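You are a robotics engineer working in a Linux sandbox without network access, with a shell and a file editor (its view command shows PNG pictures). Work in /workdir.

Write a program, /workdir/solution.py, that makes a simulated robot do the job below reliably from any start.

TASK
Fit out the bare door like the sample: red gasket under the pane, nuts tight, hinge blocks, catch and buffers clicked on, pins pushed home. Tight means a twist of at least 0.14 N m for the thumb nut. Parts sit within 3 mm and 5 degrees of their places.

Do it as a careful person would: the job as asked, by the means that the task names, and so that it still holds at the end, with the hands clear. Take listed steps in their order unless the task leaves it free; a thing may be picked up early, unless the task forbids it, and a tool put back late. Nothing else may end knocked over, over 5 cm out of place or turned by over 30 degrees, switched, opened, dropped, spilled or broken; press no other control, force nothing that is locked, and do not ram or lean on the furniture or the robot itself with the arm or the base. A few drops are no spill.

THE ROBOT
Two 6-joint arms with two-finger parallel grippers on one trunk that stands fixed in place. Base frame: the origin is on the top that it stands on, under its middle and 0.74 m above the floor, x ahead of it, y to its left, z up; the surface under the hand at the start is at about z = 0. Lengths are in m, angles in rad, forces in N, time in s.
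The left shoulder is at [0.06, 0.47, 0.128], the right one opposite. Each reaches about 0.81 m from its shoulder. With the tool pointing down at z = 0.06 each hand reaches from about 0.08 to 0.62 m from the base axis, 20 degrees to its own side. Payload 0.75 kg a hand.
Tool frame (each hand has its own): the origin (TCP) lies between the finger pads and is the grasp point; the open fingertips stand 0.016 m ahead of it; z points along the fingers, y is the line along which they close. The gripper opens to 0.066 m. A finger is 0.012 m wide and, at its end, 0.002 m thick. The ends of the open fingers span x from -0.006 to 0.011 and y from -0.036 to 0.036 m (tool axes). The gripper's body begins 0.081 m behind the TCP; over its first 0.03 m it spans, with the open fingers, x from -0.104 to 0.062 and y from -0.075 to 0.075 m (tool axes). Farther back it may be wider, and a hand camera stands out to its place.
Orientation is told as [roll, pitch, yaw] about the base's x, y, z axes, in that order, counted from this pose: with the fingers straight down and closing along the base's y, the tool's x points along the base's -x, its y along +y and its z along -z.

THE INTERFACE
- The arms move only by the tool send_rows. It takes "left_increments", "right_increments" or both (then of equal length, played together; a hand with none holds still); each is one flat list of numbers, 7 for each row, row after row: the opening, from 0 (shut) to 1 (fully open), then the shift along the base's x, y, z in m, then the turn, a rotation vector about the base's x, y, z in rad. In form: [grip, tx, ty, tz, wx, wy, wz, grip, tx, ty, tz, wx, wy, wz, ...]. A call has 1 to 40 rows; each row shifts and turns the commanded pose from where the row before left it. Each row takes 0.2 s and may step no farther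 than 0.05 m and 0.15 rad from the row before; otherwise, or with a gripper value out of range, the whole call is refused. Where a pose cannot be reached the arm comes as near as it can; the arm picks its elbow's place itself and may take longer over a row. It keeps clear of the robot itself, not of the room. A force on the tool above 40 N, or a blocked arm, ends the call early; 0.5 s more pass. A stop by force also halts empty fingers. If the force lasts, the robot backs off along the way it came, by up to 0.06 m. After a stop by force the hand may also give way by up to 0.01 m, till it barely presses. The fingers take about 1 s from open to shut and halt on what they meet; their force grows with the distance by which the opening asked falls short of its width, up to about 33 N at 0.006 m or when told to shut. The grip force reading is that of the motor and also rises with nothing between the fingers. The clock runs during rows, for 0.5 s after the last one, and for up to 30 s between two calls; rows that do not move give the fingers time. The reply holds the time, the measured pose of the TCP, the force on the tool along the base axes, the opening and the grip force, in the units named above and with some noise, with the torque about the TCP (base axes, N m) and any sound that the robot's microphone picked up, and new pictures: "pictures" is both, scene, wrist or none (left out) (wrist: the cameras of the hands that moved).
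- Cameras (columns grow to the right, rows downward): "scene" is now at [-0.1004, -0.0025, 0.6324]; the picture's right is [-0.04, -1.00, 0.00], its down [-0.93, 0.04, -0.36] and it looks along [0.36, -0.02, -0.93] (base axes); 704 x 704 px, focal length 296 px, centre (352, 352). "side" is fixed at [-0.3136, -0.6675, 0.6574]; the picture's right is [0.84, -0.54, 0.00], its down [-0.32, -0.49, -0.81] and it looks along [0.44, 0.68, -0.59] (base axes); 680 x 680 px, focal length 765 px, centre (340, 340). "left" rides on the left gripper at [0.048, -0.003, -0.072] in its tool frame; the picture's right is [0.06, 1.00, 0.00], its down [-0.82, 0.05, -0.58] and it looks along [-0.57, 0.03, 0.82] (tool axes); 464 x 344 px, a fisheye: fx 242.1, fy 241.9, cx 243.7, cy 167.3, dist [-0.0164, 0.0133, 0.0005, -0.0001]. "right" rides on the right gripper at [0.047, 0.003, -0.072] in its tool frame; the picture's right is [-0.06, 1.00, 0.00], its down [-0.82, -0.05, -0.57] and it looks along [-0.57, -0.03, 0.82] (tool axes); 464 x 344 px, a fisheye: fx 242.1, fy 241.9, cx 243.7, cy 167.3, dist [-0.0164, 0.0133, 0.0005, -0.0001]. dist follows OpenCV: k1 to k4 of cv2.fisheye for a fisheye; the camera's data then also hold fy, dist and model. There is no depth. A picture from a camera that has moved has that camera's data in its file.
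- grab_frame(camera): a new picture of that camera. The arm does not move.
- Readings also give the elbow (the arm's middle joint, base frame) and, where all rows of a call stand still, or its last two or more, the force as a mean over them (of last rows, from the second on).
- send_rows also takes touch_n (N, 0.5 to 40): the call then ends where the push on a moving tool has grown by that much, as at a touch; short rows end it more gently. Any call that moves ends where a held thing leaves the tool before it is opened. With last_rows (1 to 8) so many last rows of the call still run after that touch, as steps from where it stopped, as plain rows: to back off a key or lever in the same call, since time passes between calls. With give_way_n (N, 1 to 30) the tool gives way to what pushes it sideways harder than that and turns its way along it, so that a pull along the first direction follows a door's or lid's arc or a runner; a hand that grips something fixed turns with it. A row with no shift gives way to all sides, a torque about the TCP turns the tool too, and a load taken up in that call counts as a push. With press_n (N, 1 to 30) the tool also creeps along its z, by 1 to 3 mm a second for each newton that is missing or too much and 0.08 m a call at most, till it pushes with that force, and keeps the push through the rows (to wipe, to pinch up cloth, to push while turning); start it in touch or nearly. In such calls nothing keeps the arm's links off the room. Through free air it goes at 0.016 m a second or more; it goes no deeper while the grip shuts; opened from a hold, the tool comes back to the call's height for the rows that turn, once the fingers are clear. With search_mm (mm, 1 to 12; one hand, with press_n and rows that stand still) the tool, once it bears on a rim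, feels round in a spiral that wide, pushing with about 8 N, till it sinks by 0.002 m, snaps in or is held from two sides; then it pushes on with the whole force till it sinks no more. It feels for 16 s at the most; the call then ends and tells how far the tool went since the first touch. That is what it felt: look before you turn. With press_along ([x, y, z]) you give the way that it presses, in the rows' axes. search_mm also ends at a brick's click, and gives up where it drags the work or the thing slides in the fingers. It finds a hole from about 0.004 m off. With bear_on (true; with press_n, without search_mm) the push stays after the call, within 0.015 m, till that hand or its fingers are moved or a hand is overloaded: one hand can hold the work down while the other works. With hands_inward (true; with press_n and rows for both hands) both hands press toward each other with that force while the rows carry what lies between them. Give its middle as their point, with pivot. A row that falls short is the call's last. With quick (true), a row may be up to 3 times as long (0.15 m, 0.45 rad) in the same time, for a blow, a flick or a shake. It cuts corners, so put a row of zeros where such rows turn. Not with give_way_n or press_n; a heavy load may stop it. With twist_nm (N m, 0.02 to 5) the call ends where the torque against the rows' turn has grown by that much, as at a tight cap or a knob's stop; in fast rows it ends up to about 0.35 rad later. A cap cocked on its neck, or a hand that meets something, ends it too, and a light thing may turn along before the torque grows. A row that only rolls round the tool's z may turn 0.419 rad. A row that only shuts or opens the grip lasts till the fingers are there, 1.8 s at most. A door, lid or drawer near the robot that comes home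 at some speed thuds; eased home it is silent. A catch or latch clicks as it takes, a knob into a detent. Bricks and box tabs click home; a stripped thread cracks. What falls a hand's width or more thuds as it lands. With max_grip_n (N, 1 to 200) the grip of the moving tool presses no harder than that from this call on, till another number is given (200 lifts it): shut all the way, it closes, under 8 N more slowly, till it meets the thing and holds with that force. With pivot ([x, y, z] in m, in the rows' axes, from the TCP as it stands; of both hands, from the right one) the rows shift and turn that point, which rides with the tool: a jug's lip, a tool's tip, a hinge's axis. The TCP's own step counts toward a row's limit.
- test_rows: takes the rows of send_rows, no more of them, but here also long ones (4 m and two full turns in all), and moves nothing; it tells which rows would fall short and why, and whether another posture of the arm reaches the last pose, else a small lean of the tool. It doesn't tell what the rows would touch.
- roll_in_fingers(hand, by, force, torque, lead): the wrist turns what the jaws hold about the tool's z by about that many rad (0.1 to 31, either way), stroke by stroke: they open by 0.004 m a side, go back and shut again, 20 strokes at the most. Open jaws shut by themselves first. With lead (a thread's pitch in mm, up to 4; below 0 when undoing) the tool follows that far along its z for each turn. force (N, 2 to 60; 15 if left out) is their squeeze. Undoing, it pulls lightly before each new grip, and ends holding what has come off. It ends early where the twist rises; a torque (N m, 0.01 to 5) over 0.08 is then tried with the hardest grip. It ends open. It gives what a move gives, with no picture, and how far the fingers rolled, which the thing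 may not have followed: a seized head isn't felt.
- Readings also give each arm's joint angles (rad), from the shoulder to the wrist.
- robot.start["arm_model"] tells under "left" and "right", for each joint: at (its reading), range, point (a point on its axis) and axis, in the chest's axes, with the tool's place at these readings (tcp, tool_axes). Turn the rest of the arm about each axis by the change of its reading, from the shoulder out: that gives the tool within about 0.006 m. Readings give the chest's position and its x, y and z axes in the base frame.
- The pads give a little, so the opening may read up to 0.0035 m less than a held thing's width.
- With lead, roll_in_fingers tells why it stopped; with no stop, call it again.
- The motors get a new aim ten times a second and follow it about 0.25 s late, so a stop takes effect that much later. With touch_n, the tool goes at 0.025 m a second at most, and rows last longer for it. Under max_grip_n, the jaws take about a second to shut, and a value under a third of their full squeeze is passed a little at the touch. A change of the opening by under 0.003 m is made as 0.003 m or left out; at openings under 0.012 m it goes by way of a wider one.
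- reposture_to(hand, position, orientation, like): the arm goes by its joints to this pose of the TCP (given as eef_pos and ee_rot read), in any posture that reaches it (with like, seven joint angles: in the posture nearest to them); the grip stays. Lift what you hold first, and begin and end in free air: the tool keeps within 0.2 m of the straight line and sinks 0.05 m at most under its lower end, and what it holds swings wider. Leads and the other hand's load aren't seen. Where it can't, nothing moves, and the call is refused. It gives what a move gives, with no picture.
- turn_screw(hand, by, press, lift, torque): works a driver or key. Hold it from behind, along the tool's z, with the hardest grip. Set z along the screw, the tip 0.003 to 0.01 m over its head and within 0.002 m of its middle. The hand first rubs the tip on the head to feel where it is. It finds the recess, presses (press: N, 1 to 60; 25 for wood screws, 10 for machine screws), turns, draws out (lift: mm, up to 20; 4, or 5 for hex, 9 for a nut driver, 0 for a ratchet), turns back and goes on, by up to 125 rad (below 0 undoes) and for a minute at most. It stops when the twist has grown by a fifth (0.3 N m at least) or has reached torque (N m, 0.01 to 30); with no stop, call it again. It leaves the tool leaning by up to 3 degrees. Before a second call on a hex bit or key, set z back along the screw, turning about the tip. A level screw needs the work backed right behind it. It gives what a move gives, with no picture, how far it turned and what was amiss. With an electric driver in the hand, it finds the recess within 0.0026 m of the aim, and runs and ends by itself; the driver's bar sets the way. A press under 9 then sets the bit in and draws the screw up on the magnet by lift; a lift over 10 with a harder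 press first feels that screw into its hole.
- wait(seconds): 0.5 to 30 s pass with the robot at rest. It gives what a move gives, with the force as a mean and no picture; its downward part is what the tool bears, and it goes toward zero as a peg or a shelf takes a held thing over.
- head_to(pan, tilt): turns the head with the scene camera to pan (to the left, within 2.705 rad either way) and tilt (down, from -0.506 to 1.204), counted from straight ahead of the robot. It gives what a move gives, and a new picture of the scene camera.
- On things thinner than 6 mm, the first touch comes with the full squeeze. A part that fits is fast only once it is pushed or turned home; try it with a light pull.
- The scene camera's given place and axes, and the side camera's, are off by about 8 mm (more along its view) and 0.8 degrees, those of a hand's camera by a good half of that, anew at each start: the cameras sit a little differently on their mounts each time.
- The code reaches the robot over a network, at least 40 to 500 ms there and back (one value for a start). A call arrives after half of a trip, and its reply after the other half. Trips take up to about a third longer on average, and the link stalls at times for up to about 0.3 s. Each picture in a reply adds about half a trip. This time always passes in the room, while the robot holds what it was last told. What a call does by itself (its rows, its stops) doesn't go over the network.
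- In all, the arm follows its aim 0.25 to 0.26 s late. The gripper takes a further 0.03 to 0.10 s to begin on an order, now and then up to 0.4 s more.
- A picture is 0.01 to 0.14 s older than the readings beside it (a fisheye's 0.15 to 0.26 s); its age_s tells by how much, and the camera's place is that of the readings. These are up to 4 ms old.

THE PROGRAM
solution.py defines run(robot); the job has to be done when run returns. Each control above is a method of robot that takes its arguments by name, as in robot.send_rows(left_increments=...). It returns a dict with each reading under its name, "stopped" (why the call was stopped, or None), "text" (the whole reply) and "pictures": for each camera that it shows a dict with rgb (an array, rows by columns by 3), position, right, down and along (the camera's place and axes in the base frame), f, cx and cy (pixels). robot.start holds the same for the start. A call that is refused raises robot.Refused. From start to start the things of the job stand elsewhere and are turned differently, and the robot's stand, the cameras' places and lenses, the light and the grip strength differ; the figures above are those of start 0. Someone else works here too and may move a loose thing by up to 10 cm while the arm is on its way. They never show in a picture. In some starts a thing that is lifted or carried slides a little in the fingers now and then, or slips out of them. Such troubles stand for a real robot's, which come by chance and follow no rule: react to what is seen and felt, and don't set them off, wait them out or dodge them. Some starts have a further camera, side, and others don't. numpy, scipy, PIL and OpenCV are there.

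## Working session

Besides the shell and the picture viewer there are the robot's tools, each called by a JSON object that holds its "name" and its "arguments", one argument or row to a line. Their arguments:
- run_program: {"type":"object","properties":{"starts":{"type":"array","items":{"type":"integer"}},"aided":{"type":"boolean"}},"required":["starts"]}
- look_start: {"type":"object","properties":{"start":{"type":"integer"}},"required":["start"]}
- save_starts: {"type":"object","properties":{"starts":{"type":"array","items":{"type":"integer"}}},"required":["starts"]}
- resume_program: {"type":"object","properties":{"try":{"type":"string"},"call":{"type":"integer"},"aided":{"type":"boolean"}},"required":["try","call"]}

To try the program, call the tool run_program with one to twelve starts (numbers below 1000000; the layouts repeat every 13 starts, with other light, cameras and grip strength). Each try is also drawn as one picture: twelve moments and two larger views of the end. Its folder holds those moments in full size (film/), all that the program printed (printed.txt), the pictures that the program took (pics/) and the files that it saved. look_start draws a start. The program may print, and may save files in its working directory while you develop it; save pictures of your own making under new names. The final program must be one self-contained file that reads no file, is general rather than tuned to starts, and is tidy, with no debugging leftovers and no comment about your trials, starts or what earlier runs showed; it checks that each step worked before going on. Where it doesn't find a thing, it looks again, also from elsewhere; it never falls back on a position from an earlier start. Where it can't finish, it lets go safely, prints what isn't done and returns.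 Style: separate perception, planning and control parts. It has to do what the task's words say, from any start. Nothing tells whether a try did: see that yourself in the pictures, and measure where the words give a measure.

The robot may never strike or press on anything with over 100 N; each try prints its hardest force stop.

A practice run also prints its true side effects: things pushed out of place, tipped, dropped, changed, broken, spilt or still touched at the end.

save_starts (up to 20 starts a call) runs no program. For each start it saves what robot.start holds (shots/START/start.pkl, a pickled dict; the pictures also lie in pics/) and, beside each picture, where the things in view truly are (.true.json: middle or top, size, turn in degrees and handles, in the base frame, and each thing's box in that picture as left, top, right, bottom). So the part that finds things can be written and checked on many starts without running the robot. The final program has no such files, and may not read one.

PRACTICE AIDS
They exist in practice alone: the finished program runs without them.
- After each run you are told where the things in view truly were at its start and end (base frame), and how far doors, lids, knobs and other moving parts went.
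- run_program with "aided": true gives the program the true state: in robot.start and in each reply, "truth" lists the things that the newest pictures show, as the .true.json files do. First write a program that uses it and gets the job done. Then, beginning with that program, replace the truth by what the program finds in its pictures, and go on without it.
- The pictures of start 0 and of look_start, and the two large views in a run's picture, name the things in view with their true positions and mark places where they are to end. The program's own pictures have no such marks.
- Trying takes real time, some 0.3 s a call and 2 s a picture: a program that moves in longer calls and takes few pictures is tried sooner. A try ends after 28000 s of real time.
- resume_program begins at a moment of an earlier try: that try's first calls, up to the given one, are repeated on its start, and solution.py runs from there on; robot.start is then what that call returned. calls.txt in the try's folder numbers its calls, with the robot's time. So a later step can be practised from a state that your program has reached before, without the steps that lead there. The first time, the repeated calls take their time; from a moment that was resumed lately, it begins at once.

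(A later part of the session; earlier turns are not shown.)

```bash
cd /workdir; cat src/50_control.py src/70_job.py exp/j1.py tools/devtail.py tools/build.py tools/lg.py tools/pics.py
```

```text
# ======================================================================================================
# Control: the arms
# ======================================================================================================

class Arm:
    """Brings one hand to true poses: it takes up the joints' play and corrects by the readings."""

    PLAY = 1e-3 * np.array([4.2, 11.7, 7.5, 1.5, 1.5, 5.4])
    SAG = 1e-3 * np.array([0, -14, -12, 0, 0, 0])
    FINE = [1, 3, 4, 5]     # the joints that make small moves well; the others move in jerks
    STILL = np.zeros(6)

    def __init__(self, rig, side):
        self.rig, self.side, self.calibration = rig, side, rig.calibration
        self.chain = rig.calibration.chains[side]
        self.joints, self.slack, self.opening = None, np.zeros(6), FULL_OPENING
        self.grasp = self.held = None   # how it holds a part, and that part's pose in the tool frame
        self.read(rig.robot.start)

    def read(self, reply):
        near = np.array(reply[self.side + "_joint angles"])[Chain.MOVING]
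        joints = self.chain.solve(read_pose(reply, self.side), near)
        if self.joints is not None and np.abs(joints - self.joints).max() > 0.002:
            self.calibration.travelled(self.side, joints - self.joints)
        self.joints, self.width = joints, reply[self.side + "_grip_width"]
        self.force = np.array(reply[self.side + "_contact_force"])
        self.torque = np.array(reply[self.side + "_ft_torque"])

    @property
    def pose(self):
        return self.calibration.tool(self.side, self.joints)

    def joints_for(self, goal):
        offset = goal[:3, 3] - self.chain.shoulder
        heading, mirror = np.arctan2(offset[1], offset[0]), self.chain.axes[0, 2]
        near = np.array([mirror * heading, 0.2, 1.5, 0, 1.4, mirror * wrap(heading - yaw_of(goal @ FINGERS_DOWN))])
        return self.calibration.joints_for(self.side, goal, near)

    def between(self, first, last, step, turn_step=0.12):
        """Joint readings along a level arc about the shoulder, without the first."""
        poses = [self.chain.pose(joints) for joints in (first, last)]
        x, y, z = np.transpose([pose[:3, 3] - self.chain.shoulder for pose in poses])
        polar = np.array([np.hypot(x, y), np.arctan2(y, x), z]).T
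        change = last - first
        turn = abs(change[0] - change[5]) + abs(change[3]) + abs(change[1] + change[2] + change[4])
        count = int(np.ceil(max(length(gap(*poses)[:3]) / step, turn / min(turn_step, 8 * step), 1)))
        path = []
        for share in np.arange(1, count) / count:
            radius, heading, height = polar[0] + share * (polar[1] - polar[0])
            place = self.chain.shoulder + [radius * np.cos(heading), radius * np.sin(heading), height]
            joints = first + share * change
            path.append(self.chain.solve(frame(place, self.chain.pose(joints)[:3, :3]), joints))
        return path + [last]

    def path(self, goals, step, turn_step=0.12):
        path = [self.joints]
        for goal in goals:
            path += self.between(path[-1], self.joints_for(goal), step, turn_step)
        return path[1:]

    def rows_along(self, path):
        """The rows that lead the joints along the path, and the slack that each leaves in them."""
        joints, slack = self.joints, self.slack
        pose, rows, slacks = self.chain.pose(joints + slack + self.SAG), [], []
        for target in path:
            slack = np.clip(slack + self.PLAY * (target - joints) / 4e-4, -self.PLAY, self.PLAY)
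            joints, command = target, self.chain.pose(target + slack + self.SAG)
            twist = gap(pose, command)
            pieces = int(max(length(twist[:3]) / 0.049, length(twist[3:]) / 0.148)) + 1
            rows += [twist / pieces] * pieces
            slacks += [slack] * pieces
            pose = command
        return rows, slacks

    def increments(self, rows, opening):
        share = np.clip(opening / FULL_OPENING, 0, 1)
        return {self.side + "_increments": [float(value) for row in rows for value in (share, *row)]}

    def can_follow(self, goals, opening):
        """Whether the arm gets through these poses without meeting its limits or the robot."""
        poses = [self.chain.pose(joints) for joints in [self.joints] + self.path(goals, 0.09, 0.6)]
        rows = [gap(a, b) for a, b in zip(poses, poses[1:])]
        try:
            return "fall short" not in self.rig.robot.test_rows(**self.increments(rows, opening))["text"]
        except self.rig.robot.Refused:
            return False

    def send(self, rows, **options):
        return self.rig.call("send_rows", **self.increments(rows, self.opening), **options)

    def follow(self, path, still=0, pictures=None):
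        rows, slacks = self.rows_along(path)
        rows = rows + [self.STILL] * still
        for first in range(0, len(rows), 40):
            last = first + 40 >= len(rows)
            reply = self.send(rows[first:first + 40], **({"pictures": pictures} if pictures and last else {}))
            self.slack = slacks[:first + 40][-1]
            if reply["stopped"]:
                raise Trouble(f"the {self.side} hand was stopped: {reply['stopped']}")
        return reply

    def move(self, *goals, step=0.035, **options):
        return self.follow(self.path(goals, step), **options)

    def miss(self, goal, point=(0, 0, TIP)):
        """How far a point of the tool is from where the goal has it, and the turn that is missing."""
        return np.r_[apply(goal, point) - apply(self.pose, point), gap(self.pose, goal)[3:]]

    def fine_turns(self, shift, yaw, point):
        """The turns of the fine joints that shift a point of the tool and turn it about the upright; the lean caused."""
        pose, jacobian = self.chain.walk(self.joints)
        rates = np.vstack([jacobian[:3] + np.cross(jacobian[3:].T, pose[:3, :3] @ point).T, jacobian[5]])
        change = np.zeros(6)
        change[self.FINE] = np.linalg.solve(rates[:, self.FINE], np.r_[shift, yaw])
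        return change, jacobian[3:5] @ change

    def aim(self, goal, point, back):
        """Stand off the goal by a small shift, so that the fine joints alone can bring the point there."""
        for _ in range(3):
            off = self.joints_for(goal) + self.fine_turns(back, 0, point)[0]
            self.follow(self.between(self.joints, off, 0.01), still=1)
            miss = self.miss(goal, point)
            lean = miss[3:5] - self.fine_turns(miss[:3], miss[5], point)[1]
            if length(lean) < 0.012 and length(miss[:3] + back) < 0.6 * length(back):
                return

    def steer(self, point, *goals):
        """Bring a point of the tool through nearby goals with the fine joints alone."""
        path = [self.joints]
        for goal in goals:
            miss = self.miss(goal, point)
            joints = self.joints + self.fine_turns(miss[:3], miss[5], point)[0]
            count = int(np.abs(joints - path[-1])[[1, 4]].max() / 0.009) + 1
            path += list(np.linspace(path[-1], joints, count + 1)[1:])
        return self.follow(path[1:], still=1)

    def press(self, force, along=-UP, rows=8, **options):
        """Creep along a direction until the hand pushes with this force."""
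        return self.send([self.STILL] * rows, press_n=force, press_along=[float(x) for x in along], **options)

    def grip(self, opening):
        self.opening = opening
        return self.send([self.STILL])

    def view(self, reply=None):
        """What the hand's camera shows, in a reply or now."""
        reply = reply or self.rig.robot.grab_frame(camera=self.side)
        view = View(reply["pictures"][self.side])
        view.pose = self.calibration.camera(self.side, self.joints)
        view.clear = finger_cover(view, self.calibration.mount(self.side), self.width)
        return view

    def look(self, *goals, **options):
        return self.view(self.move(*goals, still=2, pictures="wrist", **options))

    @property
    def parking(self):
        side = np.sign(self.chain.shoulder[1])
        return hand_pose(0.30, 0.62 * side, 0.2, 0.5 * side)

    def park(self):
        """Lift the hand and take it out of the way of the other hand and of the head's camera."""
        here, side = self.pose, np.sign(self.chain.shoulder[1])
        if length(gap(here, self.parking)[:3]) > 0.05:
            beside = [frame((0.2, 0.24 * side, 0.18), here[:3, :3])] if here[1, 3] * side < 0.2 else []
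            self.move(hover(here, max(here[2, 3], 0.11)), *beside, self.parking, step=0.045)


class Rig:
    """The robot, with all that is known of where its hands and the door are."""

    def __init__(self, robot):
        self.robot = robot
        self.calibration = Calibration(robot.start)
        self.arms = [Arm(self, side) for side in ("right", "left")]
        self.sounds, self.done = [], []

    def other(self, arm):
        return self.arms[1 - self.arms.index(arm)]

    def call(self, control, **arguments):
        reply = getattr(self.robot, control)(**arguments)
        for arm in self.arms:
            arm.read(reply)
        if reply.get("heard"):
            self.sounds.append(reply["heard"])
        return reply


# ======================================================================================================
# The job
# ======================================================================================================

class Job:
    """Goes through the seats in their order, and tries again where a step fails."""

    TRIES = 4

    def __init__(self, rig):
        self.rig, self.calibration = rig, rig.calibration
        self.lookout = Lookout(rig)
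        self.fitter = Fitter(rig, self.lookout)

    def nearest_arm(self, place):
        return min(self.rig.arms, key=lambda arm: length(place[:2] - arm.chain.shoulder[:2]))

    def choose(self, kind):
        """The loose part of a kind that is easiest to get at."""
        def cost(part):
            arm = self.nearest_arm(part.pose[:3, 3])
            return min(awkwardness(arm, self.fitter.stand, part.pose @ grasp.tool) for grasp in grasps_of(kind))

        for _ in range(2):
            parts = [part for part in self.lookout.bench.parts if part.kind is kind]
            if parts:
                return min(parts, key=cost)
            self.lookout.survey()
        raise Trouble(f"no {kind.name} is to be found")

    def fetch(self, seat):
        """Get a part into a hand that can bring it to the seat. Gives that arm."""
        part = self.choose(seat.kind)
        arm = self.nearest_arm(part.pose[:3, 3])
        for _ in range(3):
            self.fitter.take(arm, part)
            if arm.grasp.final and plan_seating(arm, self.fitter.stand, self.calibration.door, seat, arm.held):
                return arm
            taker = self.nearest_arm(apply(self.calibration.door, seat.place))
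            part, arm = self.fitter.pass_on(arm, taker), taker
        raise Trouble(f"no hand can bring the {seat}")

    def fit(self, seat):
        fitter = self.fitter
        skill = {NUT: fitter.screw, PIN: fitter.push, BLOCK: fitter.click, CATCH: fitter.click,
                 BUFFER: fitter.click}.get(seat.kind, fitter.lay)
        skill(self.fetch(seat), seat)
        self.rig.done.append(seat)

def screw(self, arm, seat):
    pose = self.present(arm, seat, (0, 0, 0.02))
    foot = arm.held[:3, 3]
    def say(t): note('  ', t, self.short_of(arm, pose) * 1e3, 'q6 %.2f' % arm.joints[5], 'F', arm.force, 'Tz %.3f' % arm.torque[2], 'w %.1f' % (arm.width * 1e3))
    # wind up
    def roll(by, per=0.41, **kw):
        axis = arm.chain.pose(arm.joints + arm.slack + arm.SAG)[:3, 2]
        n = int(np.ceil(abs(by) / per))
        return arm.send([np.r_[0, 0, 0, axis * by / n]] * n, **kw)
    rim = self.goal(arm, pose @ frame((0, 0, seat.entry)))
    arm.aim(rim, foot, 0.004 * UP); say('aimed')
    arm.steer(foot, raised(rim, 0.003), raised(rim, -0.005)); say('dip')
    arm.view()
    arm.press(3); say('press')
    arm.view()
    sign = 1
    q = arm.joints[5]; roll(0.4); sign = np.sign(arm.joints[5] - q); say('sign %d' % sign)
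    lo, hi = -1.5, 1.5
    mid = np.clip(arm.joints[5], -1.4, 1.4)
    for stroke in range(9):
        end = mid + sign * 1.45
        for k in range(3):
            r = roll((end - arm.joints[5]) * sign / (3 - k), twist_nm=0.15, **({'press_n': 3} if START % 3 != 2 else {}))
            say('turn')
            if r['stopped']: break
        if r['stopped']:
            arm.view()
            for k in range(8):
                r = roll(0.02); r = arm.send([arm.STILL] * 3); say('tighten')
                if abs(arm.torque[2]) > 0.3: break
            break
        if START % 3 != 2: arm.press(1, rows=4)
        arm.grip(0.026); roll(-2.9); arm.grip(0); say('regrip')
    arm.press(1)
    self.check_seat(self.let_go(arm, 0.007), seat, pose)
Fitter.screw = screw

def run(robot):
    global SPY
    SPY = spy = Spy(robot); rig = Rig(spy); spy.rig = rig
    job = Job(rig)
    note('stand', np.array(job.fitter.stand) * 1e3, [(p.kind.name, p.pose[:2, 3].round(3).tolist()) for p in job.lookout.bench.parts])
    seats = SEATS[:6] if START in (0, 1, 2) else SEATS[:2] + SEATS[8:]
    for seat in seats:
        try:
            job.fit(seat)
        except Exception:
            note(traceback.format_exc())
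            for arm in rig.arms:
                if arm.grasp: return
            job.lookout.survey()
    job.lookout.survey()
# ---------------------------------------------------------------- development only
import os, pickle, time, re, traceback
np.set_printoptions(precision=1, suppress=True, linewidth=200, floatmode='fixed', sign=' ')
START = int(re.search(r'start(\d+)', os.getcwd()).group(1)) if re.search(r'start(\d+)', os.getcwd()) else -1


class Spy:
    """Logs the calls."""
    def __init__(self, robot):
        self.inner, self.start, self.Refused = robot, robot.start, robot.Refused
        self.count, self.rig, self.t, self.truth, self.tag = 0, None, robot.start.get('t', 0), robot.start.get('truth'), ''
        self.file = open('log.pkl', 'wb'); self.notes = open('notes.txt', 'w')
        self.dump(dict(n=0, name='start', r=self.strip(robot.start)))

    def strip(self, r):
        r = dict(r)
        r['pictures'] = {k: {a: b for a, b in v.items() if a != 'rgb'} for k, v in (r.get('pictures') or {}).items()}
        return r

    def dump(self, e):
        pickle.dump(e, self.file); self.file.flush()

    def note(self, *a):
        print('[%d %.0fs]' % (self.count, self.t), *a, file=self.notes, flush=True)

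    def __getattr__(self, name):
        f = getattr(self.inner, name)
        def call(**kw):
            self.count += 1
            pre = None
            if self.rig:
                c = self.rig.calibration
                pre = dict(state=c.state.copy(), cov=c.covariance.astype(np.float64).copy(), window=c.window_open,
                           joints={s: a.joints.copy() for s, a in ((a.side, a) for a in self.rig.arms)},
                           slack={a.side: a.slack.copy() for a in self.rig.arms}, held={a.side: None if a.grasp is None else (a.grasp.kind.name, a.held.copy()) for a in self.rig.arms})
            try:
                r = f(**kw)
            except self.Refused as e:
                self.note('REFUSED', name, str(e)[:300]); raise
            self.t = r.get('t', self.t)
            if r.get('truth'): self.truth = r['truth']
            self.dump(dict(n=self.count, name=name, kw=kw, r=self.strip(r), pre=pre, tag=self.tag))
            extra = [l for l in r.get('text', '').split('\n') if not re.match(r'(t:|left_|right_|left joints|right joints|chest|head pan|taken|every row|picture|stops so far)', l)]
            if r.get('stopped') or (extra and name != 'test_rows'):
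                self.note('  >', name, 'STOP:' + str(r['stopped'])[:200] if r.get('stopped') else '', ' | '.join(extra)[:400])
            return r
        return call


SPY = None
def note(*a): SPY.note(*a)
def fs(f): return 'NONE' if not f else 'sur %.0f share %.2f %s' % (f.surprise, f.share, ' '.join('%d/%d' % x for x in zip(f.support, f.shown) if x[1] or x[0]))
import sys,glob,re
src=''.join(open(f).read() for f in sorted(glob.glob('/workdir/src/*.py')))
clean=''.join(l for l in src.splitlines(True) if not l.rstrip().endswith('#DEV'))
open('/workdir/tools/core.py','w').write(clean)
if len(sys.argv)>1: src+='\n\n'+open('/workdir/tools/devtail.py').read()+''.join('\n\n'+open(f).read() for f in sys.argv[1:])
else: src=clean
open('/workdir/solution.py','w').write(src); compile(src,'solution.py','exec')
import sys,pickle,glob,os; sys.path.insert(0,'/workdir/tools')
from core import *
np.set_printoptions(precision=1,suppress=True,linewidth=220,floatmode='fixed',sign=' ')
def load(run):
    L=[]; f=open(f'/workdir/runs/{run}/log.pkl','rb')
    while True:
        try: L.append(pickle.load(f))
        except (EOFError,pickle.UnpicklingError): break
    files=sorted(glob.glob(f'/workdir/runs/{run}/pics/*.png'),key=lambda p:int(os.path.basename(p).split('_')[0]))
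    by={}
    for p in files: by.setdefault(os.path.basename(p)[:-4].split('_')[1],[]).append(p)
    cnt={}
    for e in L:
        for k,v in e['r']['pictures'].items():
            i=cnt.get(k,0); cnt[k]=i+1
            v['file']=by[k][i] if i<len(by.get(k,[])) else None
    return L
def pic(e,cam):
    v=dict(e['r']['pictures'][cam]); v['rgb']=cv2.imread(v['file'])[...,::-1]; return v
def start_of(L):
    r=dict(L[0]['r']); r['pictures']={k:pic(L[0],k) for k in r['pictures']}; return r
def joints_of(ch,r,h): return ch.solve(read_pose(r,h),np.array(r[h+'_joint angles'])[Chain.MOVING])
def calib_at(L,i,st=None):
    """calibration as it was before call i+1 (after learning from picture i)"""
    C=Calibration(st or start_of(L)); p=L[min(i+1,len(L)-1)]['pre']; C.state=p['state'].copy(); C.covariance=p['cov'].copy(); C.window_open=p['window']; return C
from lg import *
from mont import mont
import argparse
a=argparse.ArgumentParser(); a.add_argument('items',nargs='+'); a.add_argument('-c',type=int,default=4); a.add_argument('-s',type=float,default=0.9); a.add_argument('-r',type=int,nargs=4); a.add_argument('-g',type=float,default=0.8)
a=a.parse_args(); ims=[]
for it in a.items:
    run,sel=it.split(':'); L=load(run.replace('_','_start') if 'start' not in run else run)
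    want=set()
    for s in sel.split(','):
        lo,_,hi=s.partition('-'); want|=set(range(int(lo),int(hi or lo)+1))
    for e in L:
        if e['n'] in want:
            for k,v in e['r']['pictures'].items():
                im=cv2.imread(v['file']); im=(255*(im/255.)**a.g).astype(np.uint8)
                if k=='scene': im=im[170:514,120:584]
                if a.r: im=im[a.r[1]:a.r[3],a.r[0]:a.r[2]]
                im=cv2.resize(im,None,fx=a.s,fy=a.s,interpolation=cv2.INTER_CUBIC); cv2.putText(im,f"{run}:{e['n']}",(3,im.shape[0]-5),0,0.5,(0,255,255),1); ims.append(im)
mont(ims,'/workdir/view/a.png',min(a.c,len(ims)),1.0)
```

```bash
cd /workdir; cat src/60_skills.py
```

```text
# ======================================================================================================
# Control: looking about
# ======================================================================================================

class Lookout:
    """Takes the cameras to where they see the door and the parts."""

    # Places (ahead, to the arm's side, up) and turns from which a hand learns where it truly is.
    TOUR = ((0, 0.05, 0.10, -1.4), (-0.02, 0.03, 0.11, -2.8), (0, 0.07, 0.08, 1.3), (0.03, 0.09, 0.07, 0),
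            (-0.02, 0.04, 0.07, -0.7))

    def __init__(self, rig):
        self.rig, self.calibration = rig, rig.calibration
        for arm in rig.arms:
            arm.park()
        picture = self.scene()
        self.door_from_scene(View(picture))
        for arm in rig.arms:
            self.tour(arm)
        self.bench = Bench(picture, self.calibration.door)

    def scene(self):
        return self.rig.robot.grab_frame(camera="scene")["pictures"]["scene"]

    def door_from_scene(self, view):
        door, score = search_door(view, (0.2, 0), (0.2, 0.25), np.radians(np.arange(-180, 0, 3)))
        note('scene door', score, door[:2, 3] * 1e3, np.degrees(yaw_of(door)))  #DEV
        self.calibration.assume(self.calibration.DOOR, door, 0.01, 0.06)

    def over_door(self, arm, ahead, aside, height, yaw):
        side, shoulder = np.sign(arm.chain.shoulder[1]), arm.chain.shoulder[:2]
        offset = self.calibration.door[:2, 3] + [ahead, side * aside] - shoulder
        return hand_pose(*(shoulder + unit(offset) * min(length(offset), 0.53)), height, side * yaw)

    def tour(self, arm):
        view = arm.look(self.over_door(arm, 0, 0.04, 0.15, 0))
        self.calibration.learn_fingers(view, arm.side, arm.width)
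        view.pose = self.calibration.camera(arm.side, arm.joints)
        if not self.search_door(arm, view):
            self.find_door(arm)
        for place in self.TOUR:
            goal = self.over_door(arm, *place)
            if arm.can_follow([goal], arm.opening):
                self.see_door(arm, arm.look(goal), (16, 8, 4, 3))
        arm.park()

    def see_door(self, arm, view, reaches=(8, 4, 3)):
        """Sharpen the door's pose from a hand's picture. False if the door is not where it was."""
        before = inverse(self.calibration.door) @ arm.pose  #DEV
        open_view = view.without(arm.grasp.kind, arm.pose @ arm.held) if arm.grasp else view
        fit = self.calibration.learn_door(open_view, arm.side, arm.joints, reaches)
        note('  door', 'ok' if fit else 'REJECTED', fs(self.calibration.last), gap(before, inverse(self.calibration.door) @ arm.pose) * 1e3)  #DEV
        view.pose = self.calibration.camera(arm.side, arm.joints)
        return fit is not None

    def search_door(self, arm, view):
        door = self.calibration.door
        seen, score = search_door(view, door[:2, 3], (0.06, 0.06), yaw_of(door) + np.radians(np.arange(-16, 17, 2)))
        note('  search door %.2f' % score, gap(door, seen) * 1e3)  #DEV
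        if score < 0.15:
            return False
        self.calibration.learn_roughly(arm.side, arm.joints, seen)
        view.pose = self.calibration.camera(arm.side, arm.joints)
        return self.see_door(arm, view, (16, 8, 4, 3))

    def find_door(self, arm):
        """Look for the door anew from above; if need be, with the head's camera first."""
        for attempt, yaw in enumerate((0, -0.8, 0.5)):
            if attempt:
                arm.park()
                self.door_from_scene(View(self.scene()))
            self.calibration.doubt(self.calibration.DOOR, 0.02, 0.12)
            if self.search_door(arm, arm.look(hover(arm.pose, max(arm.pose[2, 3], 0.1)),
                                              self.over_door(arm, 0, 0.04, 0.15, yaw))):
                return
        raise Trouble("the door is not to be found")

    def survey(self):
        for arm in self.rig.arms:
            arm.park()
        self.bench.update(self.scene(), self.calibration.door)

    def locate(self, arm, view, part):
        """The part where a hand's picture truly shows it near its supposed pose, or None."""
        kind, calibration = part.kind, self.calibration
        calibration.assume(calibration.PART, part.pose, 0.004, 1e-4 if kind.round else 0.1)
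        fit = calibration.learn_part(view, arm.side, arm.joints, kind, part.ground)
        pose = calibration.place(calibration.PART) @ kind.lying_on(part.ground)
        note('  locate', kind.name, part.ground, fs(fit), gap(part.pose, pose) * 1e3)  #DEV
        view.pose = calibration.camera(arm.side, arm.joints)
        return Part(kind, pose, part.ground) if fit and fit.share > 0.5 else None

    def spot(self, arm, view, kind, near):
        """The loose part of a kind that a hand's picture shows closest to a place, or None."""
        door = self.calibration.door
        grounds = ("mat", "steel", "green") if on_door(door, near, 0.1) else ("mat",)
        parts = spot_parts(view, kind, near[:2], (0.12, 0.12), grounds)
        for part in sorted(parts, key=lambda part: length((part.pose[:3, 3] - near)[:2])):
            place = part.pose[:3, 3]
            seated = any(seat.kind is kind and length(apply(door, seat.place) - place) < 0.015 for seat in self.rig.done)
            if not seated and on_door(door, place) == (part.ground in ("steel", "green")):
                part = self.locate(arm, view, part)
                if part:
                    return part
        return None


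# ======================================================================================================
# Control: handling the parts
# ======================================================================================================

class Lost(Trouble):
    """The part is not where it was thought to be."""


class Fitter:
    """Picks parts up and brings them to their seats."""

    FINGERTIPS = np.array([PAD_X, 0, TIP])
    GASKET_GRIP = 0.045     # the gasket gives way, so it is held by width and not by force

    # Offsets, along and across, at which a part is tried on its guides, one after the other.
    TRIALS = [(0, 0), (0, 0)] + [(radius * np.cos(angle), radius * np.sin(angle))
                                 for radius, count in ((0.0011, 6), (0.002, 7))
                                 for angle in 2 * np.pi * (np.arange(count) * 0.43 + radius)]

    def __init__(self, rig, lookout):
        self.rig, self.lookout, self.calibration = rig, lookout, rig.calibration
        self.stand = lookout.bench.stand

    # ---- picking up ----------------------------------------------------------------------------------

    def close_in(self, arm, part):
        """Bring the open hand over a part, following it if it is moved. Gives the part and the grasp."""
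        kind = part.kind
        for _ in range(4):
            arm.opening, place = FULL_OPENING, part.pose[:3, 3]
            plan = plan_grasp(arm, self.stand, part, height=0.11)
            if not plan:
                raise Trouble(f"the {kind.name} is out of reach")
            view = arm.look(*plan[1])
            part = self.lookout.spot(arm, view, kind, place)
            if not part:
                view = arm.look(self.lookout_pose(arm, place))
                part = self.lookout.spot(arm, view, kind, place)
            if not part:
                raise Lost(f"the {kind.name} is not where it was seen")
            plan = plan_grasp(arm, self.stand, part, view)
            if not plan:
                raise Lost(f"the {kind.name} is out of reach")
            grasp, route = plan
            note('  grasp turn %.0f lean %.1f crowd %.2f' % (np.degrees(grasp.turn), grasp.lean, crowding(view, part, grasp)), len(route))  #DEV
            arm.opening = grasp.opening
            above = raised(part.pose @ grasp.tool, max(kind.size[2] - kind.tips + 0.012, 0.025))
            found = self.lookout.locate(arm, arm.look(*route, above), part)
            if found:
                return found, grasp
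        raise Lost(f"the {kind.name} cannot be made out")

    @staticmethod
    def lookout_pose(arm, place):
        """A pose high above a place, as near as the arm gets."""
        offset = place[:2] - arm.chain.shoulder[:2]
        spot = arm.chain.shoulder[:2] + unit(offset) * np.clip(length(offset), 0.18, 0.5)
        spot = unit(spot) * max(length(spot), 0.14)
        return hand_pose(*spot, 0.21, yaw_of(arm.pose @ FINGERS_DOWN))

    def take(self, arm, part):
        self.rig.other(arm).park()
        self.rig.robot.tag = 'take ' + part.kind.name; note('TAKE', arm.side, part.kind.name, part.pose[:3, 3] * 1e3)  #DEV
        part, grasp = self.close_in(arm, part)
        kind, goal = part.kind, part.pose @ grasp.tool
        arm.aim(goal, self.FINGERTIPS, 0.005 * UP)
        arm.steer(self.FINGERTIPS, goal)
        if abs(arm.miss(goal)[2]) > 0.0012:
            arm.steer(self.FINGERTIPS, goal)
        arm.grip(self.GASKET_GRIP if kind is GASKET else 0)
        note('  gripped w %.1f' % (arm.width * 1e3), 'miss', arm.miss(goal) * 1e3, 'F', arm.force)  #DEV
        planned = inverse(grasp.tool)
        arm.held = nudged(planned, gap(planned, inverse(arm.pose) @ part.pose) * [1, 0, 1, 0, 1, 0])
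        if kind.round:
            arm.held = arm.held @ flat(0, 0, 0, grasp.turn)
        arm.grasp = grasp
        self.lookout.bench.forget(part)
        self.check_hold(arm, arm.look(raised(arm.pose, 0.015), hover(arm.pose), step=0.02))

    def check_hold(self, arm, view):
        """See that the part is still in the hand, and how it lies there."""
        kind = arm.grasp.kind
        if arm.width < 0.6 * arm.grasp.width and kind is not GASKET:
            arm.grasp = None
            raise Lost(f"the {kind.name} is not in the hand")
        if kind is GASKET:
            kind = replace(kind, size=(kind.size[0], arm.width, kind.size[2]))
        along_pads = np.abs(arm.held[:3, :3].T)
        for slide, tilt, reaches in ((0.001, 0.02, (5, 3, 2)), (0.004, 0.12, (14, 7, 4, 2))):
            spread = np.r_[along_pads @ [slide, 0.0005, slide], along_pads @ [0.01, tilt, 0.02]]
            fit = fit_pose(view, kind, arm.pose @ arm.held, spread, reaches)
            note('  held', fs(fit), fit.values * 1e3 if fit else '', 'w %.1f' % (arm.width * 1e3))  #DEV
            if fit and fit.surprise < 12 and fit.share > 0.6:
                arm.held = arm.held @ nudged(np.eye(4), fit.values)
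                return True
        return False

    # ---- setting down --------------------------------------------------------------------------------

    def goal(self, arm, pose):
        """The tool's pose that has the held part at a pose in the door's frame."""
        return self.calibration.door @ pose @ inverse(arm.held)

    def present(self, arm, seat, short, yaw=None):
        """Bring the part to a shift short of its seat, looking at the door and the part on the way. Gives the seat's pose."""
        self.rig.robot.tag = 'place ' + seat.kind.name; note('PLACE', arm.side, seat)  #DEV
        for _ in range(3):
            plan = plan_seating(arm, self.stand, self.calibration.door, seat, arm.held)
            if not plan:
                raise Trouble(f"the {arm.side} hand cannot bring the {seat}")
            pose = seat.pose(plan[0])
            near = pose @ frame(short)
            if self.glance(arm, *plan[1][:-1], hover(self.goal(arm, near))) and self.glance(arm, self.goal(arm, near)):
                return pose
            self.lookout.find_door(arm)
        raise Trouble("the door cannot be made out")

    def glance(self, arm, *goals):
        view = arm.look(*goals, step=0.03 if len(goals) > 1 else 0.015)
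        seen = self.lookout.see_door(arm, view)
        self.check_hold(arm, view)
        return seen

    def short_of(self, arm, pose):
        """The held part's place in the frame of its seat."""
        return (inverse(self.calibration.door @ pose) @ arm.pose @ arm.held)[:3, 3]

    def enter(self, arm, seat, pose):
        """Lower the part onto its guides, trying beside the spot until it goes in."""
        foot, depth = arm.held[:3, 3], min(seat.entry + 0.0015, 0.009)
        for trial in self.TRIALS:
            rim = self.goal(arm, pose @ frame((*trial, seat.entry)))
            arm.aim(rim, foot, 0.004 * UP)
            arm.steer(foot, raised(rim, 0.003), raised(rim, -depth))
            note('  enter', np.array(trial) * 1e3, 'at', self.short_of(arm, pose) * 1e3, 'tilt', arm.miss(rim)[3:] * 1e3, 'F', arm.force)  #DEV
            if self.short_of(arm, pose)[2] < seat.entry - min(0.42 * seat.entry, 0.0035):
                return
            arm.steer(foot, raised(rim, 0.004 + depth - 0.002))
        raise Trouble(f"the {seat} does not go in")

    def lower(self, arm, pose):
        """Lower the part until it rests."""
        for _ in range(8):
            height = self.short_of(arm, pose)[2]
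            arm.move(self.goal(arm, raised(pose, max(height - 0.007, -0.002))), step=0.003)
            note('  lower', self.short_of(arm, pose) * 1e3, 'F', arm.force)  #DEV
            now = self.short_of(arm, pose)[2]
            if now < 0 or (height - now < 0.001 and height < 0.004):
                return
            if height - now < 0.001 and arm.force[2] > 8:
                break
        raise Trouble(f"the {arm.grasp.kind.name} sticks on its way down")

    def let_go(self, arm, spare=0.008):
        """Open the fingers a little, lift them and look down at the door."""
        opening, arm.grasp = arm.grasp.width + spare, None
        arm.grip(opening)
        view = arm.look(raised(arm.pose, 0.02), hover(arm.pose, 0.09), step=0.012)
        self.calibration.doubt(self.calibration.DOOR, 0.002, 0.015)
        if self.lookout.see_door(arm, view, (16, 8, 4, 3)):
            return view
        self.lookout.find_door(arm)
        return arm.view()

    def check_seat(self, view, seat, pose):
        fit = fit_pose(view, seat.kind, self.calibration.door @ pose, [0.002, 0.002, 0.002, 0.03, 0.03, 0.03], (8, 4, 2))
        note('  SEATED', fs(fit), fit.values * 1e3 if fit else '')  #DEV

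    def lay(self, arm, seat):
        """Lay the gasket, the pane or a glazing bar in."""
        pose = self.present(arm, seat, (0, 0, max(seat.entry + 0.007, STUD_Z + 0.006 - seat.place[2])))
        self.enter(arm, seat, pose)
        self.lower(arm, pose)
        self.calibration.window_open = False
        self.check_seat(self.let_go(arm, 0.005 if seat.kind is GASKET else 0.008), seat, pose)

    def click(self, arm, seat):
        """Press a hinge block, the catch or a buffer on until it snaps."""
        pose = self.present(arm, seat, (0, 0, 0.018))
        self.enter(arm, seat, pose)
        self.rig.sounds.clear()
        for force in (15, 21, 27):
            arm.press(force)
            note('  press', force, self.short_of(arm, pose) * 1e3, 'F', arm.force)  #DEV
            if self.rig.sounds:
                break
        arm.press(1)
        note('  relaxed', self.short_of(arm, pose) * 1e3, 'F', arm.force)  #DEV
        self.check_seat(self.let_go(arm, 0.007), seat, pose)

    def pass_on(self, arm, taker):
        """Lay the part on the pane for the taker. Gives it as it lies there."""
        kind = arm.grasp.kind
        seat = passing_seat(kind, self.calibration.door, (arm, taker))
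        pose = self.present(arm, seat, (0, 0, 0.026))
        self.lower(arm, pose)
        lying = arm.pose @ arm.held
        self.let_go(arm, 0.01)
        return Part(kind, flat(*lying[:2, 3], 0, yaw_of(lying)) @ kind.lying_on("green"), "green")

    # ---- nuts ----------------------------------------------------------------------------------------

    def screw(self, arm, seat):
        """Run a nut down its stud, stroke by stroke, and tighten it."""
        raise Trouble("not yet")

    # ---- pins ----------------------------------------------------------------------------------------

    def hold_door(self, arm, seat, other):
        """Press the door down, by its other hinge block, while a pin is pushed."""
        door = self.calibration.door
        spot = apply(door, (-np.sign(seat.place[0]) * 0.098, seat.place[1], FLOOR_Z + BLOCK.size[2]))
        plan = plan_hold(arm, self.stand, spot, other)
        if not plan:
            raise Trouble("no hand can hold the door down")
        goal, route = plan
        arm.opening = 0
        self.lookout.see_door(arm, arm.look(*route, raised(goal, 0.02)))
        goal = self.calibration.door @ inverse(door) @ goal
        arm.aim(goal, self.FINGERTIPS, 0.006 * UP)
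        arm.steer(self.FINGERTIPS, goal)
        note('  helper miss', arm.miss(goal) * 1e3, 'F', arm.force)  #DEV
        arm.press(24, rows=10, bear_on=True)
        note('  helper miss', arm.miss(goal) * 1e3, 'F', arm.force)  #DEV

    def start_pin(self, arm, seat, pose):
        """Find the hole with the pin's tip, and push the pin in as far as the fingers let it."""
        tip = apply(arm.held, (PIN_TIP, 0, PIN.size[2] / 2))
        for trial in self.TRIALS:
            along = (self.calibration.door @ pose)[:3, 0]
            rim = self.goal(arm, pose @ frame((-seat.entry, *trial)))
            arm.aim(rim, tip, -0.004 * along)
            arm.steer(tip, frame(-0.002 * along) @ rim)
            note('  pin before', np.array(trial) * 1e3, arm.miss(rim, tip) * 1e3, 'F', arm.force)  #DEV
            arm.steer(tip, frame(0.005 * along) @ rim)
            note('  pin touch', arm.miss(rim, tip) * 1e3, 'F', arm.force)  #DEV
            for force in (6, 12, 18):
                arm.press(force, along, rows=8)
                note('  pin press', force, arm.miss(rim, tip) * 1e3, 'F', arm.force, 'helper', self.rig.other(arm).force)  #DEV
            arm.press(1, along)
            note('  pin relaxed', arm.miss(rim, tip) * 1e3, 'F', arm.force)  #DEV
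            self.glance(arm, arm.pose)
            if self.short_of(arm, pose)[0] > 0.006 - seat.entry:
                return
            arm.move(frame(-0.007 * along) @ rim, step=0.004)
        raise Trouble(f"the {seat} does not go in")

    def push(self, arm, seat):
        """Put a pin into its hinge block and push it home from behind its head."""
        helper = self.rig.other(arm)
        pose = self.present(arm, seat, (-seat.entry - 0.006, 0, 0))
        self.hold_door(helper, seat, self.goal(arm, pose @ frame((-seat.entry, 0, 0))))
        self.glance(arm, arm.pose)
        self.start_pin(arm, seat, pose)
        short = self.short_of(arm, pose)[0]
        self.let_go(arm)
        arm.opening = 0
        door = self.calibration.door
        along = (door @ pose)[:3, 0]
        home = door @ pose @ flat(-0.031, 0) @ Grasp(PIN).tool
        behind = frame((short - 0.005) * along) @ home
        arm.move(raised(behind, 0.018), step=0.02)
        arm.aim(behind, self.FINGERTIPS, 0.005 * UP)
        arm.steer(self.FINGERTIPS, behind)
        note('  behind', arm.miss(behind) * 1e3, 'F', arm.force)  #DEV
        arm.view()  #DEV
        for force in (12, 18, 24):
            arm.press(force, along, rows=10)
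            note('  home press', force, arm.miss(home) * 1e3, 'F', arm.force, 'helper', helper.force)  #DEV
        arm.press(1, along)
        note('  relaxed', arm.miss(home) * 1e3, 'F', arm.force)  #DEV
        arm.view()  #DEV
        back = frame(-0.005 * along) @ arm.pose
        arm.opening = 0.03
        helper.press(1)
        helper.move(raised(helper.pose, 0.03), step=0.012)
        arm.opening = 0
        arm.move(back, raised(back, 0.03), step=0.008)
        arm.opening = 0.04
        view = arm.look(hover(back), step=0.02)
        self.calibration.doubt(self.calibration.DOOR, 0.002, 0.015)
        self.lookout.see_door(arm, view, (16, 8, 4, 3))
        self.check_seat(view, seat, pose)
```

View /workdir/start0/pics/000_scene.png

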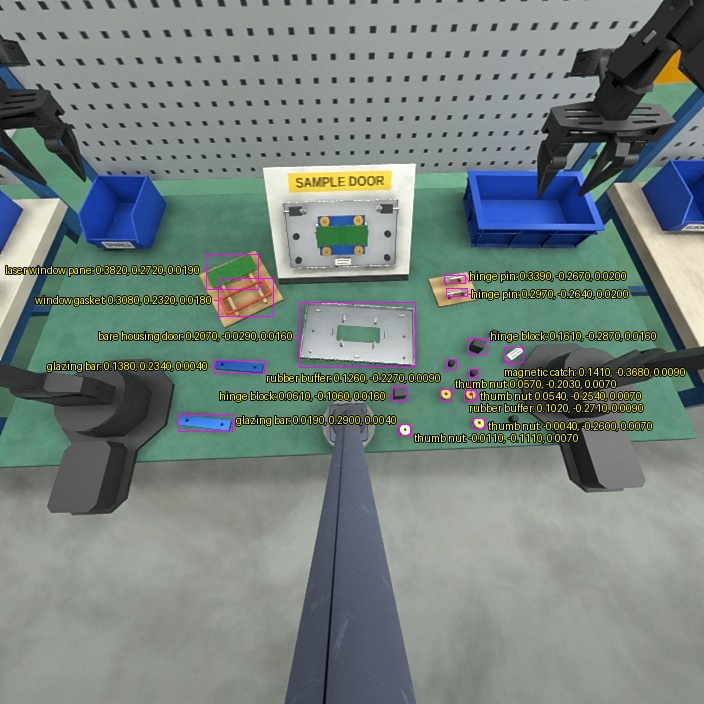

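```bash
cd /workdir; ls runs | tail -20; cat runs/009_start3/notes.txt | cut -c1-200 | head -150
```

```text
005_start5
006_start0
006_start1
006_start2
006_start4
006_start5
006_start7
007_start0
007_start1
007_start2
007_start3
008_start0
008_start1
008_start2
009_start0
009_start1
009_start2
009_start3
009_start4
009_start5
[3 10s] scene door 0.9514197 [ 176.0  106.0] -99.0
[4 16s]   search door 0.86 [ 14.0 -16.0   0.0   0.0   0.0   0.0]
[4 16s]   door ok sur 1 share 0.99 57/57 49/49 79/84 124/124 16/16 16/16 46/46 46/46 [ -2.6  -2.5  -3.4  23.4 -22.0  -0.3]
[6 20s]   door ok sur 2 share 0.99 69/69 123/123 71/73 16/16 16/16 46/46 46/46 [-1.3  3.1  0.4  3.8  2.3  3.4]
[8 23s]   door ok sur 1 share 1.00 53/53 56/56 62/62 68/69 16/16 16/16 46/46 46/46 [ 0.4  0.4  0.3 -0.7  1.6 -1.0]
[10 31s]   door ok sur 1 share 1.00 53/53 68/68 49/49 16/16 25/25 17/17 [-0.4  0.3  0.5 -2.1  0.6  1.6]
[12 35s]   door ok sur 1 share 1.00 43/43 45/46 16/16 16/16 46/46 46/46 [-0.1  0.2 -0.3  0.6  1.5 -1.4]
[14 37s]   door ok sur 1 share 0.99 48/48 29/29 103/103 61/62 16/16 15/15 46/46 39/42 [-0.1 -0.0  0.2  0.5 -2.0  0.6]
[16 46s]   search door 0.84 [  8.0 -16.0   0.0   0.0   0.0 -34.9]
[16 46s]   door ok sur 1 share 1.00 68/68 69/69 87/89 77/77 16/16 16/16 46/46 46/46 [  0.8   0.5   3.8 -10.5 -15.8  -0.1]
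[18 50s]   door ok sur 0 share 0.99 66/66 29/30 108/108 46/47 16/16 16/16 46/46 46/46 [ 0.2  1.3 -0.1  0.3  0.1  0.2]
[20 54s]   door ok sur 2 share 1.00 34/34 33/33 63/64 110/110 16/16 16/16 46/46 46/46 [ 0.2  0.1 -1.0 -3.1 -1.0 -2.7]
[22 62s]   door ok sur 2 share 1.00 64/64 45/45 42/42 16/16 22/22 20/20 [-0.4 -0.4 -0.6  4.8  0.1 -0.2]
[24 65s]   door ok sur 1 share 1.00 63/63 73/73 16/16 16/16 46/46 46/46 [-0.0 -0.4 -0.0  0.8  0.8  1.0]
[26 68s]   door ok sur 1 share 0.99 14/14 59/60 91/91 96/98 12/13 16/16 46/46 39/40 [ 0.5  0.5  0.7 -1.1  0.3  1.3]
[27 72s] stand [ 358.0 -106.0  216.0] [('gasket', [0.26, 0.328]), ('pane', [0.343, 0.337]), ('glazing bar', [0.092, 0.312]), ('glazing bar', [0.009, 0.21]), ('thumb nut', [-0.009, -0.096]), ('thumb nu
[27 72s] TAKE left gasket [ 260.5  328.0   16.0]
[29 78s]   locate gasket wood sur 0 share 0.99 65/65 2/3 66/66 30/30 [-0.3 -0.1  0.0  0.0  0.0  1.6]
[30 78s]   grasp turn 180 lean 0.0 crowd 0.05 1
[31 80s]   locate gasket wood sur 1 share 1.00 63/63 65/65 30/30 [-0.3  0.5  0.0  0.0  0.0  0.9]
[34 84s]   gripped w 44.1 miss [ 1.3 -1.0  1.3 -8.8 -3.7  8.1] F [ 0.4 -0.1  2.9]
[35 85s]   held sur 4 share 0.99 63/63 63/64 30/30 [  0.0  -0.1   0.3 -18.9  -5.5   2.5] w 44.1
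[36 85s] PLACE left gasket at (0, 0) mm on the door
[38 90s]   door ok sur 1 share 1.00 19/19 49/49 44/44 [-0.4 -0.0 -0.2  0.2  1.8  0.6]
[38 90s]   held sur 2 share 0.99 62/62 64/65 30/30 [-0.3 -0.0 -0.2 12.3  5.1 -2.6] w 44.1
[39 91s]   door ok sur 0 share 0.98 65/67 43/43 39/40 [-0.2 -0.2 -0.3 -0.0 -0.7  0.2]
[39 91s]   held sur 1 share 1.00 62/62 64/64 30/30 [-0.1 -0.0  0.4  6.8 -4.1  0.2] w 44.1
[41 95s]   enter [ 0.0  0.0] at [-0.1  0.4  1.9] tilt [-2.2 -0.1  2.1] F [-0.1  4.6  7.5]
[42 96s]   lower [-0.1  0.3  1.9] F [-2.3  8.1 15.5]
[44 100s]   door ok sur 1 share 1.00 69/69 58/57 59/60 [-0.3 -0.3  0.0 -1.8  0.2 -1.4]
[44 100s]   SEATED sur 0 share 0.99 66/66 30/30 65/66 30/30 [  0.7   0.5   0.5  -3.2 -10.8  -2.9]
[44 100s] TAKE left pane [ 343.0  337.0   16.0]
[46 107s]   locate pane wood sur 0 share 0.84 52/66 13/18 66/66 21/30 [ 0.0 -0.3  0.0  0.0  0.0  2.1]
[47 107s]   grasp turn 0 lean 0.0 crowd 0.03 1
[48 109s]   locate pane wood sur 1 share 1.00 65/65 64/64 30/30 [-0.5 -0.0  0.0  0.0  0.0  0.9]
[51 114s]   gripped w 50.7 miss [-0.5 -0.5  0.0  3.3 -1.9 -9.1] F [ 0.4 -0.7  4.8]
[52 115s]   held sur 1 share 1.00 53/53 52/52 30/30 [ 0.6  0.1  0.4 -3.9  4.2 -8.1] w 50.7
[53 115s] PLACE left pane at (0, 0) mm on the door
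[55 120s]   door ok sur 0 share 1.00 21/21 48/48 51/51 [ 0.1 -0.1  0.1 -0.5 -1.4  1.1]
[55 120s]   held sur 0 share 0.97 49/53 52/52 30/30 [ 0.1 -0.0 -0.2  0.4 -1.4  0.5] w 50.7
[56 122s]   door ok sur 2 share 1.00 69/69 41/41 45/45 [ 0.6  0.1  0.6  2.2 -0.7 -0.5]
[56 122s]   held sur 0 share 1.00 53/53 52/52 30/30 [-0.2  0.0 -0.5 -2.1 -0.0 -0.1] w 50.7
[58 125s]   enter [ 0.0  0.0] at [-0.0 -0.3 -0.3] tilt [-1.3 -3.4 -2.2] F [-1.0  0.2  7.2]
[59 126s]   lower [-0.2 -0.4 -0.5] F [-0.3  1.6 11.3]
[61 130s]   door ok sur 1 share 1.00 69/69 59/60 63/62 [-0.0 -0.1  0.1 -0.2 -1.9  1.3]
[61 130s]   SEATED sur 1 share 0.91 56/66 2/2 64/64 26/30 [-0.8 -0.5 -1.0 -2.4 -7.5  1.9]
[62 135s] TAKE right hinge block [ 102.3 -113.3    0.0]
[64 140s]   locate hinge block mat sur 0 share 0.92 69/81 25/25 81/81 19/25 [ 0.0  0.7  0.0  0.0  0.0 -5.4]
[65 140s]   grasp turn 0 lean 0.0 crowd 0.00 1
[66 142s]   locate hinge block mat sur 1 share 1.00 81/81 25/25 81/81 25/25 [-0.2  0.7  0.0  0.0  0.0  5.1]
[69 146s]   gripped w 17.2 miss [ 0.1  0.4  1.1  2.3  4.9  0.7] F [ 0.1  1.5  4.2]
[70 148s]   held sur 1 share 0.95 38/37 25/25 38/41 21/25 [ 0.1  0.0  0.7 -0.5 -4.4  3.9] w 17.2
[70 148s] PLACE right hinge block at (14, 0) mm on the door
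[72 152s]   door ok sur 1 share 0.99 66/66 63/63 41/42 [-0.2  0.7 -0.3 -2.0  0.5  0.0]
[72 152s]   held sur 0 share 1.00 38/37 25/25 38/39 25/25 [-0.1  0.0  0.2  2.6 -2.7 -7.1] w 17.2
[73 153s]   door ok sur 1 share 1.01 60/60 56/56 32/30 19/19 [-0.2 -0.2  0.3 -0.4  0.1 -0.0]
[73 153s]   held sur 7 share 0.97 33/35 25/25 34/36 25/25 [-0.6  0.1  2.2  3.7 27.6  4.1] w 17.2
[74 154s]   lower [ 1.1 -0.1 19.5] F [  2.1  13.4   0.0]
[75 156s]   lower [  0.3   0.4  13.2] F [ 1.0  3.7  1.6]
[76 157s]   lower [ 0.4 -0.2  8.6] F [ 0.3  2.5  2.3]
[77 158s]   lower [-0.6  0.1  1.1] F [-1.5 -0.9  1.1]
[78 159s]   lower [-0.6 -1.4  0.4] F [  3.1  12.4   2.1]
[80 162s]   door ok sur 0 share 1.00 66/66 67/67 38/37 29/30 [ 0.0 -0.0 -0.0  0.3  0.8  0.8]
[81 171s] TAKE left hinge block [ 182.0   82.3   12.0]
[83 176s]   locate hinge block green sur 0 share 1.00 80/81 25/25 81/81 25/25 [-0.7 -0.3  0.0  0.0  0.0 31.6]
[84 176s]   grasp turn 180 lean 0.0 crowd 0.00 1
[85 178s]   locate hinge block green sur 0 share 0.97 75/81 25/25 81/81 25/25 [ 0.2  0.4  0.0  0.0  0.0 -0.2]
[88 182s]   gripped w 17.2 miss [ 0.8 -0.2  0.9 -1.2 -1.1  0.8] F [-0.1  1.1  4.6]
[89 183s]   held sur 0 share 1.00 44/42 25/25 39/41 25/25 [-0.0 -0.1 -0.2  0.7  8.1  0.9] w 17.2
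[90 183s] PLACE left hinge block at (-98, 52) mm on the door
[92 187s]   door ok sur 2 share 0.98 41/41 29/31 53/53 [ 0.6  0.9 -0.3 -0.3  1.4 -3.1]
[92 187s]   held sur 1 share 0.98 40/41 25/25 39/41 25/25 [-0.0  0.2 -0.1  6.2 -1.8 -7.0] w 17.2
[93 189s]   door ok sur 1 share 0.99 26/27 30/30 41/41 [-0.4  0.2 -0.2 -0.2 -0.4 -0.1]
[93 189s]   held sur 0 share 0.63 10/41 8/25 39/39 25/25 [-0.0  0.0 -0.1 -1.0 -5.6 -3.3] w 17.2
[95 192s]   enter [ 0.0  0.0] at [ 0.2 -0.3  5.7] tilt [-3.6 -1.0 11.1] F [-3.0  7.3 18.1]
[98 196s]   enter [ 0.0  0.0] at [-0.3  2.0  5.9] tilt [-5.3 -2.6 -9.8] F [-8.0  9.4 18.2]
[102 201s]   enter [ 1.1  0.0] at [ 1.6  2.0  5.5] tilt [ 0.6 -1.6  8.9] F [-8.0 10.8 18.9]
[105 206s]   enter [-1.0  0.5] at [-1.9  0.0  6.9] tilt [ 3.5  5.1  6.6] F [-6.8  7.7 25.4]
[108 210s]   enter [ 0.7 -0.8] at [ 3.0 -0.2  5.8] tilt [-0.2 -0.4 13.7] F [-4.3  6.4 15.2]
[112 215s]   enter [-0.3  1.1] at [ 0.6  1.8  5.5] tilt [-0.4 -1.3  1.7] F [-5.7  8.7 18.5]
[116 221s]   enter [-0.2 -1.1] at [ 0.9  0.7  0.3] tilt [-9.2 -1.6 -7.6] F [-0.8  3.7  5.3]
[117 223s]   press 15 [ 0.7  0.9 -0.6] F [-2.7  5.7 13.6]
[118 225s]   press 21 [ 0.8  1.0 -0.8] F [-3.1  7.2 20.5]
[119 227s]   press 27 [ 1.1  1.2 -1.1] F [-6.1 10.7 29.3]
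[120 230s]   relaxed [ 0.7  0.2  0.7] F [-0.8  1.8 -0.7]
[122 233s]   door ok sur 3 share 1.00 59/59 39/39 56/56 [-0.0 -0.3 -0.6 -2.6  4.1 -3.4]
[122 233s]   SEATED sur 0 share 0.74 26/81 25/25 81/81 25/25 [-0.6  0.6 -0.1  7.3 -3.9 -9.3]
[123 238s] TAKE right hinge block [ 261.7 -118.9    0.0]
[125 242s]   locate hinge block mat sur 1 share 0.99 80/81 24/25 47/47 34/34 25/25 [-0.8 -0.8  0.0  0.0  0.0 10.3]
[126 242s]   grasp turn 0 lean 0.0 crowd 0.00 1
[127 244s]   locate hinge block mat sur 0 share 1.00 81/81 25/25 81/81 25/25 [-0.0 -0.0  0.0  0.0  0.0 -5.8]
[130 249s]   gripped w 17.2 miss [ 0.1 -1.1 -0.6 -3.9 -0.9 -3.8] F [ 1.0  0.5  6.2]
[131 250s]   held sur 0 share 0.96 41/45 25/25 46/47 25/25 [ 0.1 -0.0  0.0 -0.5 -2.0 -1.8] w 17.2
[132 250s] PLACE right hinge block at (98, 52) mm on the door
[134 253s]   door REJECTED sur 2 share 0.88 68/69 2/26 87/89 46/46 [ 0.0  0.0  0.0  0.0  0.0  0.0]
[134 253s]   held sur 0 share 0.96 43/45 25/25 44/47 24/25 [ 0.1 -0.1 -0.1 -1.8  0.0 -5.1] w 17.2
[135 257s]   search door 0.70 [ 2.0  2.0  0.0  0.0  0.0  0.0]
[135 257s]   door ok sur 1 share 0.92 63/63 60/69 56/69 59/59 [-1.7  2.3 -0.2  2.0 -0.5  3.4]
[137 260s]   door ok sur 0 share 0.92 69/69 10/27 89/91 47/47 [-0.2  0.3  0.0  0.1 -0.6  0.7]
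[137 260s]   held sur 0 share 0.96 43/45 25/25 45/47 24/25 [ 0.0  0.0  0.2  2.1 -4.9 -0.3] w 17.2
[138 262s]   door REJECTED sur 1 share 0.88 68/69 0/26 100/101 35/35 [ 0.0  0.0  0.0  0.0  0.0  0.0]
[138 262s]   held sur 0 share 0.56 43/45 6/25 8/47 22/25 [ 0.0  0.0 -0.1 -0.9  2.2  4.4] w 17.2
[138 262s]   held sur 0 share 0.57 43/44 6/25 8/47 23/25 [ 0.1 -0.0 -0.3 -1.2  6.1  2.6] w 17.2
[139 266s]   search door 0.72 [  2.0   0.0   0.0   0.0   0.0  34.9]
[139 266s]   door ok sur 2 share 0.92 64/64 60/69 50/63 64/64 [-0.4  3.3 -0.1  0.7  0.5 31.4]
[141 270s]   door ok sur 1 share 0.91 69/69 9/27 89/91 47/48 [-0.1  0.6  0.0 -0.6 -0.7  1.9]
[141 270s]   held sur 0 share 0.97 43/45 25/25 46/47 24/25 [ 0.0 -0.0  0.0 -0.1  1.3  2.3] w 17.2
[142 272s]   door REJECTED sur 1 share 0.86 67/69 0/27 100/103 35/35 [ 0.0  0.0  0.0  0.0  0.0  0.0]
[142 272s]   held sur 0 share 0.54 43/45 7/25 1/47 25/25 [ 0.0 -0.0 -0.0 -0.8 -0.0  1.9] w 17.2
[142 272s]   held sur 0 share 0.54 43/45 7/25 1/47 25/25 [ 0.1 -0.0 -0.1 -1.0  0.8  2.1] w 17.2
[143 276s]   search door 0.72 [  0.0   0.0   0.0   0.0   0.0  34.9]
[143 276s]   door ok sur 2 share 0.91 64/64 60/69 47/62 66/66 [-0.1  1.3 -0.2  1.5  1.0 33.0]
[143 276s] Traceback (most recent call last):
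  File "solution.py", line 1665, in run
    job.fit(seat)
    ~~~~~~~^^^^^^
  File "solution.py", line 1561, in fit
    skill(self.fetch(seat), seat)
    ~~~~~^^^^^^^^^^^^^^^^^^^^^^^^
  File "solution.py", line 1408, in click
    pose = self.present(arm, seat, (0, 0, 0.018))
  File "solution.py", line 1345, in present
    raise Trouble("the door cannot be made out")
<run_path>.Trouble: the door cannot be made out
```

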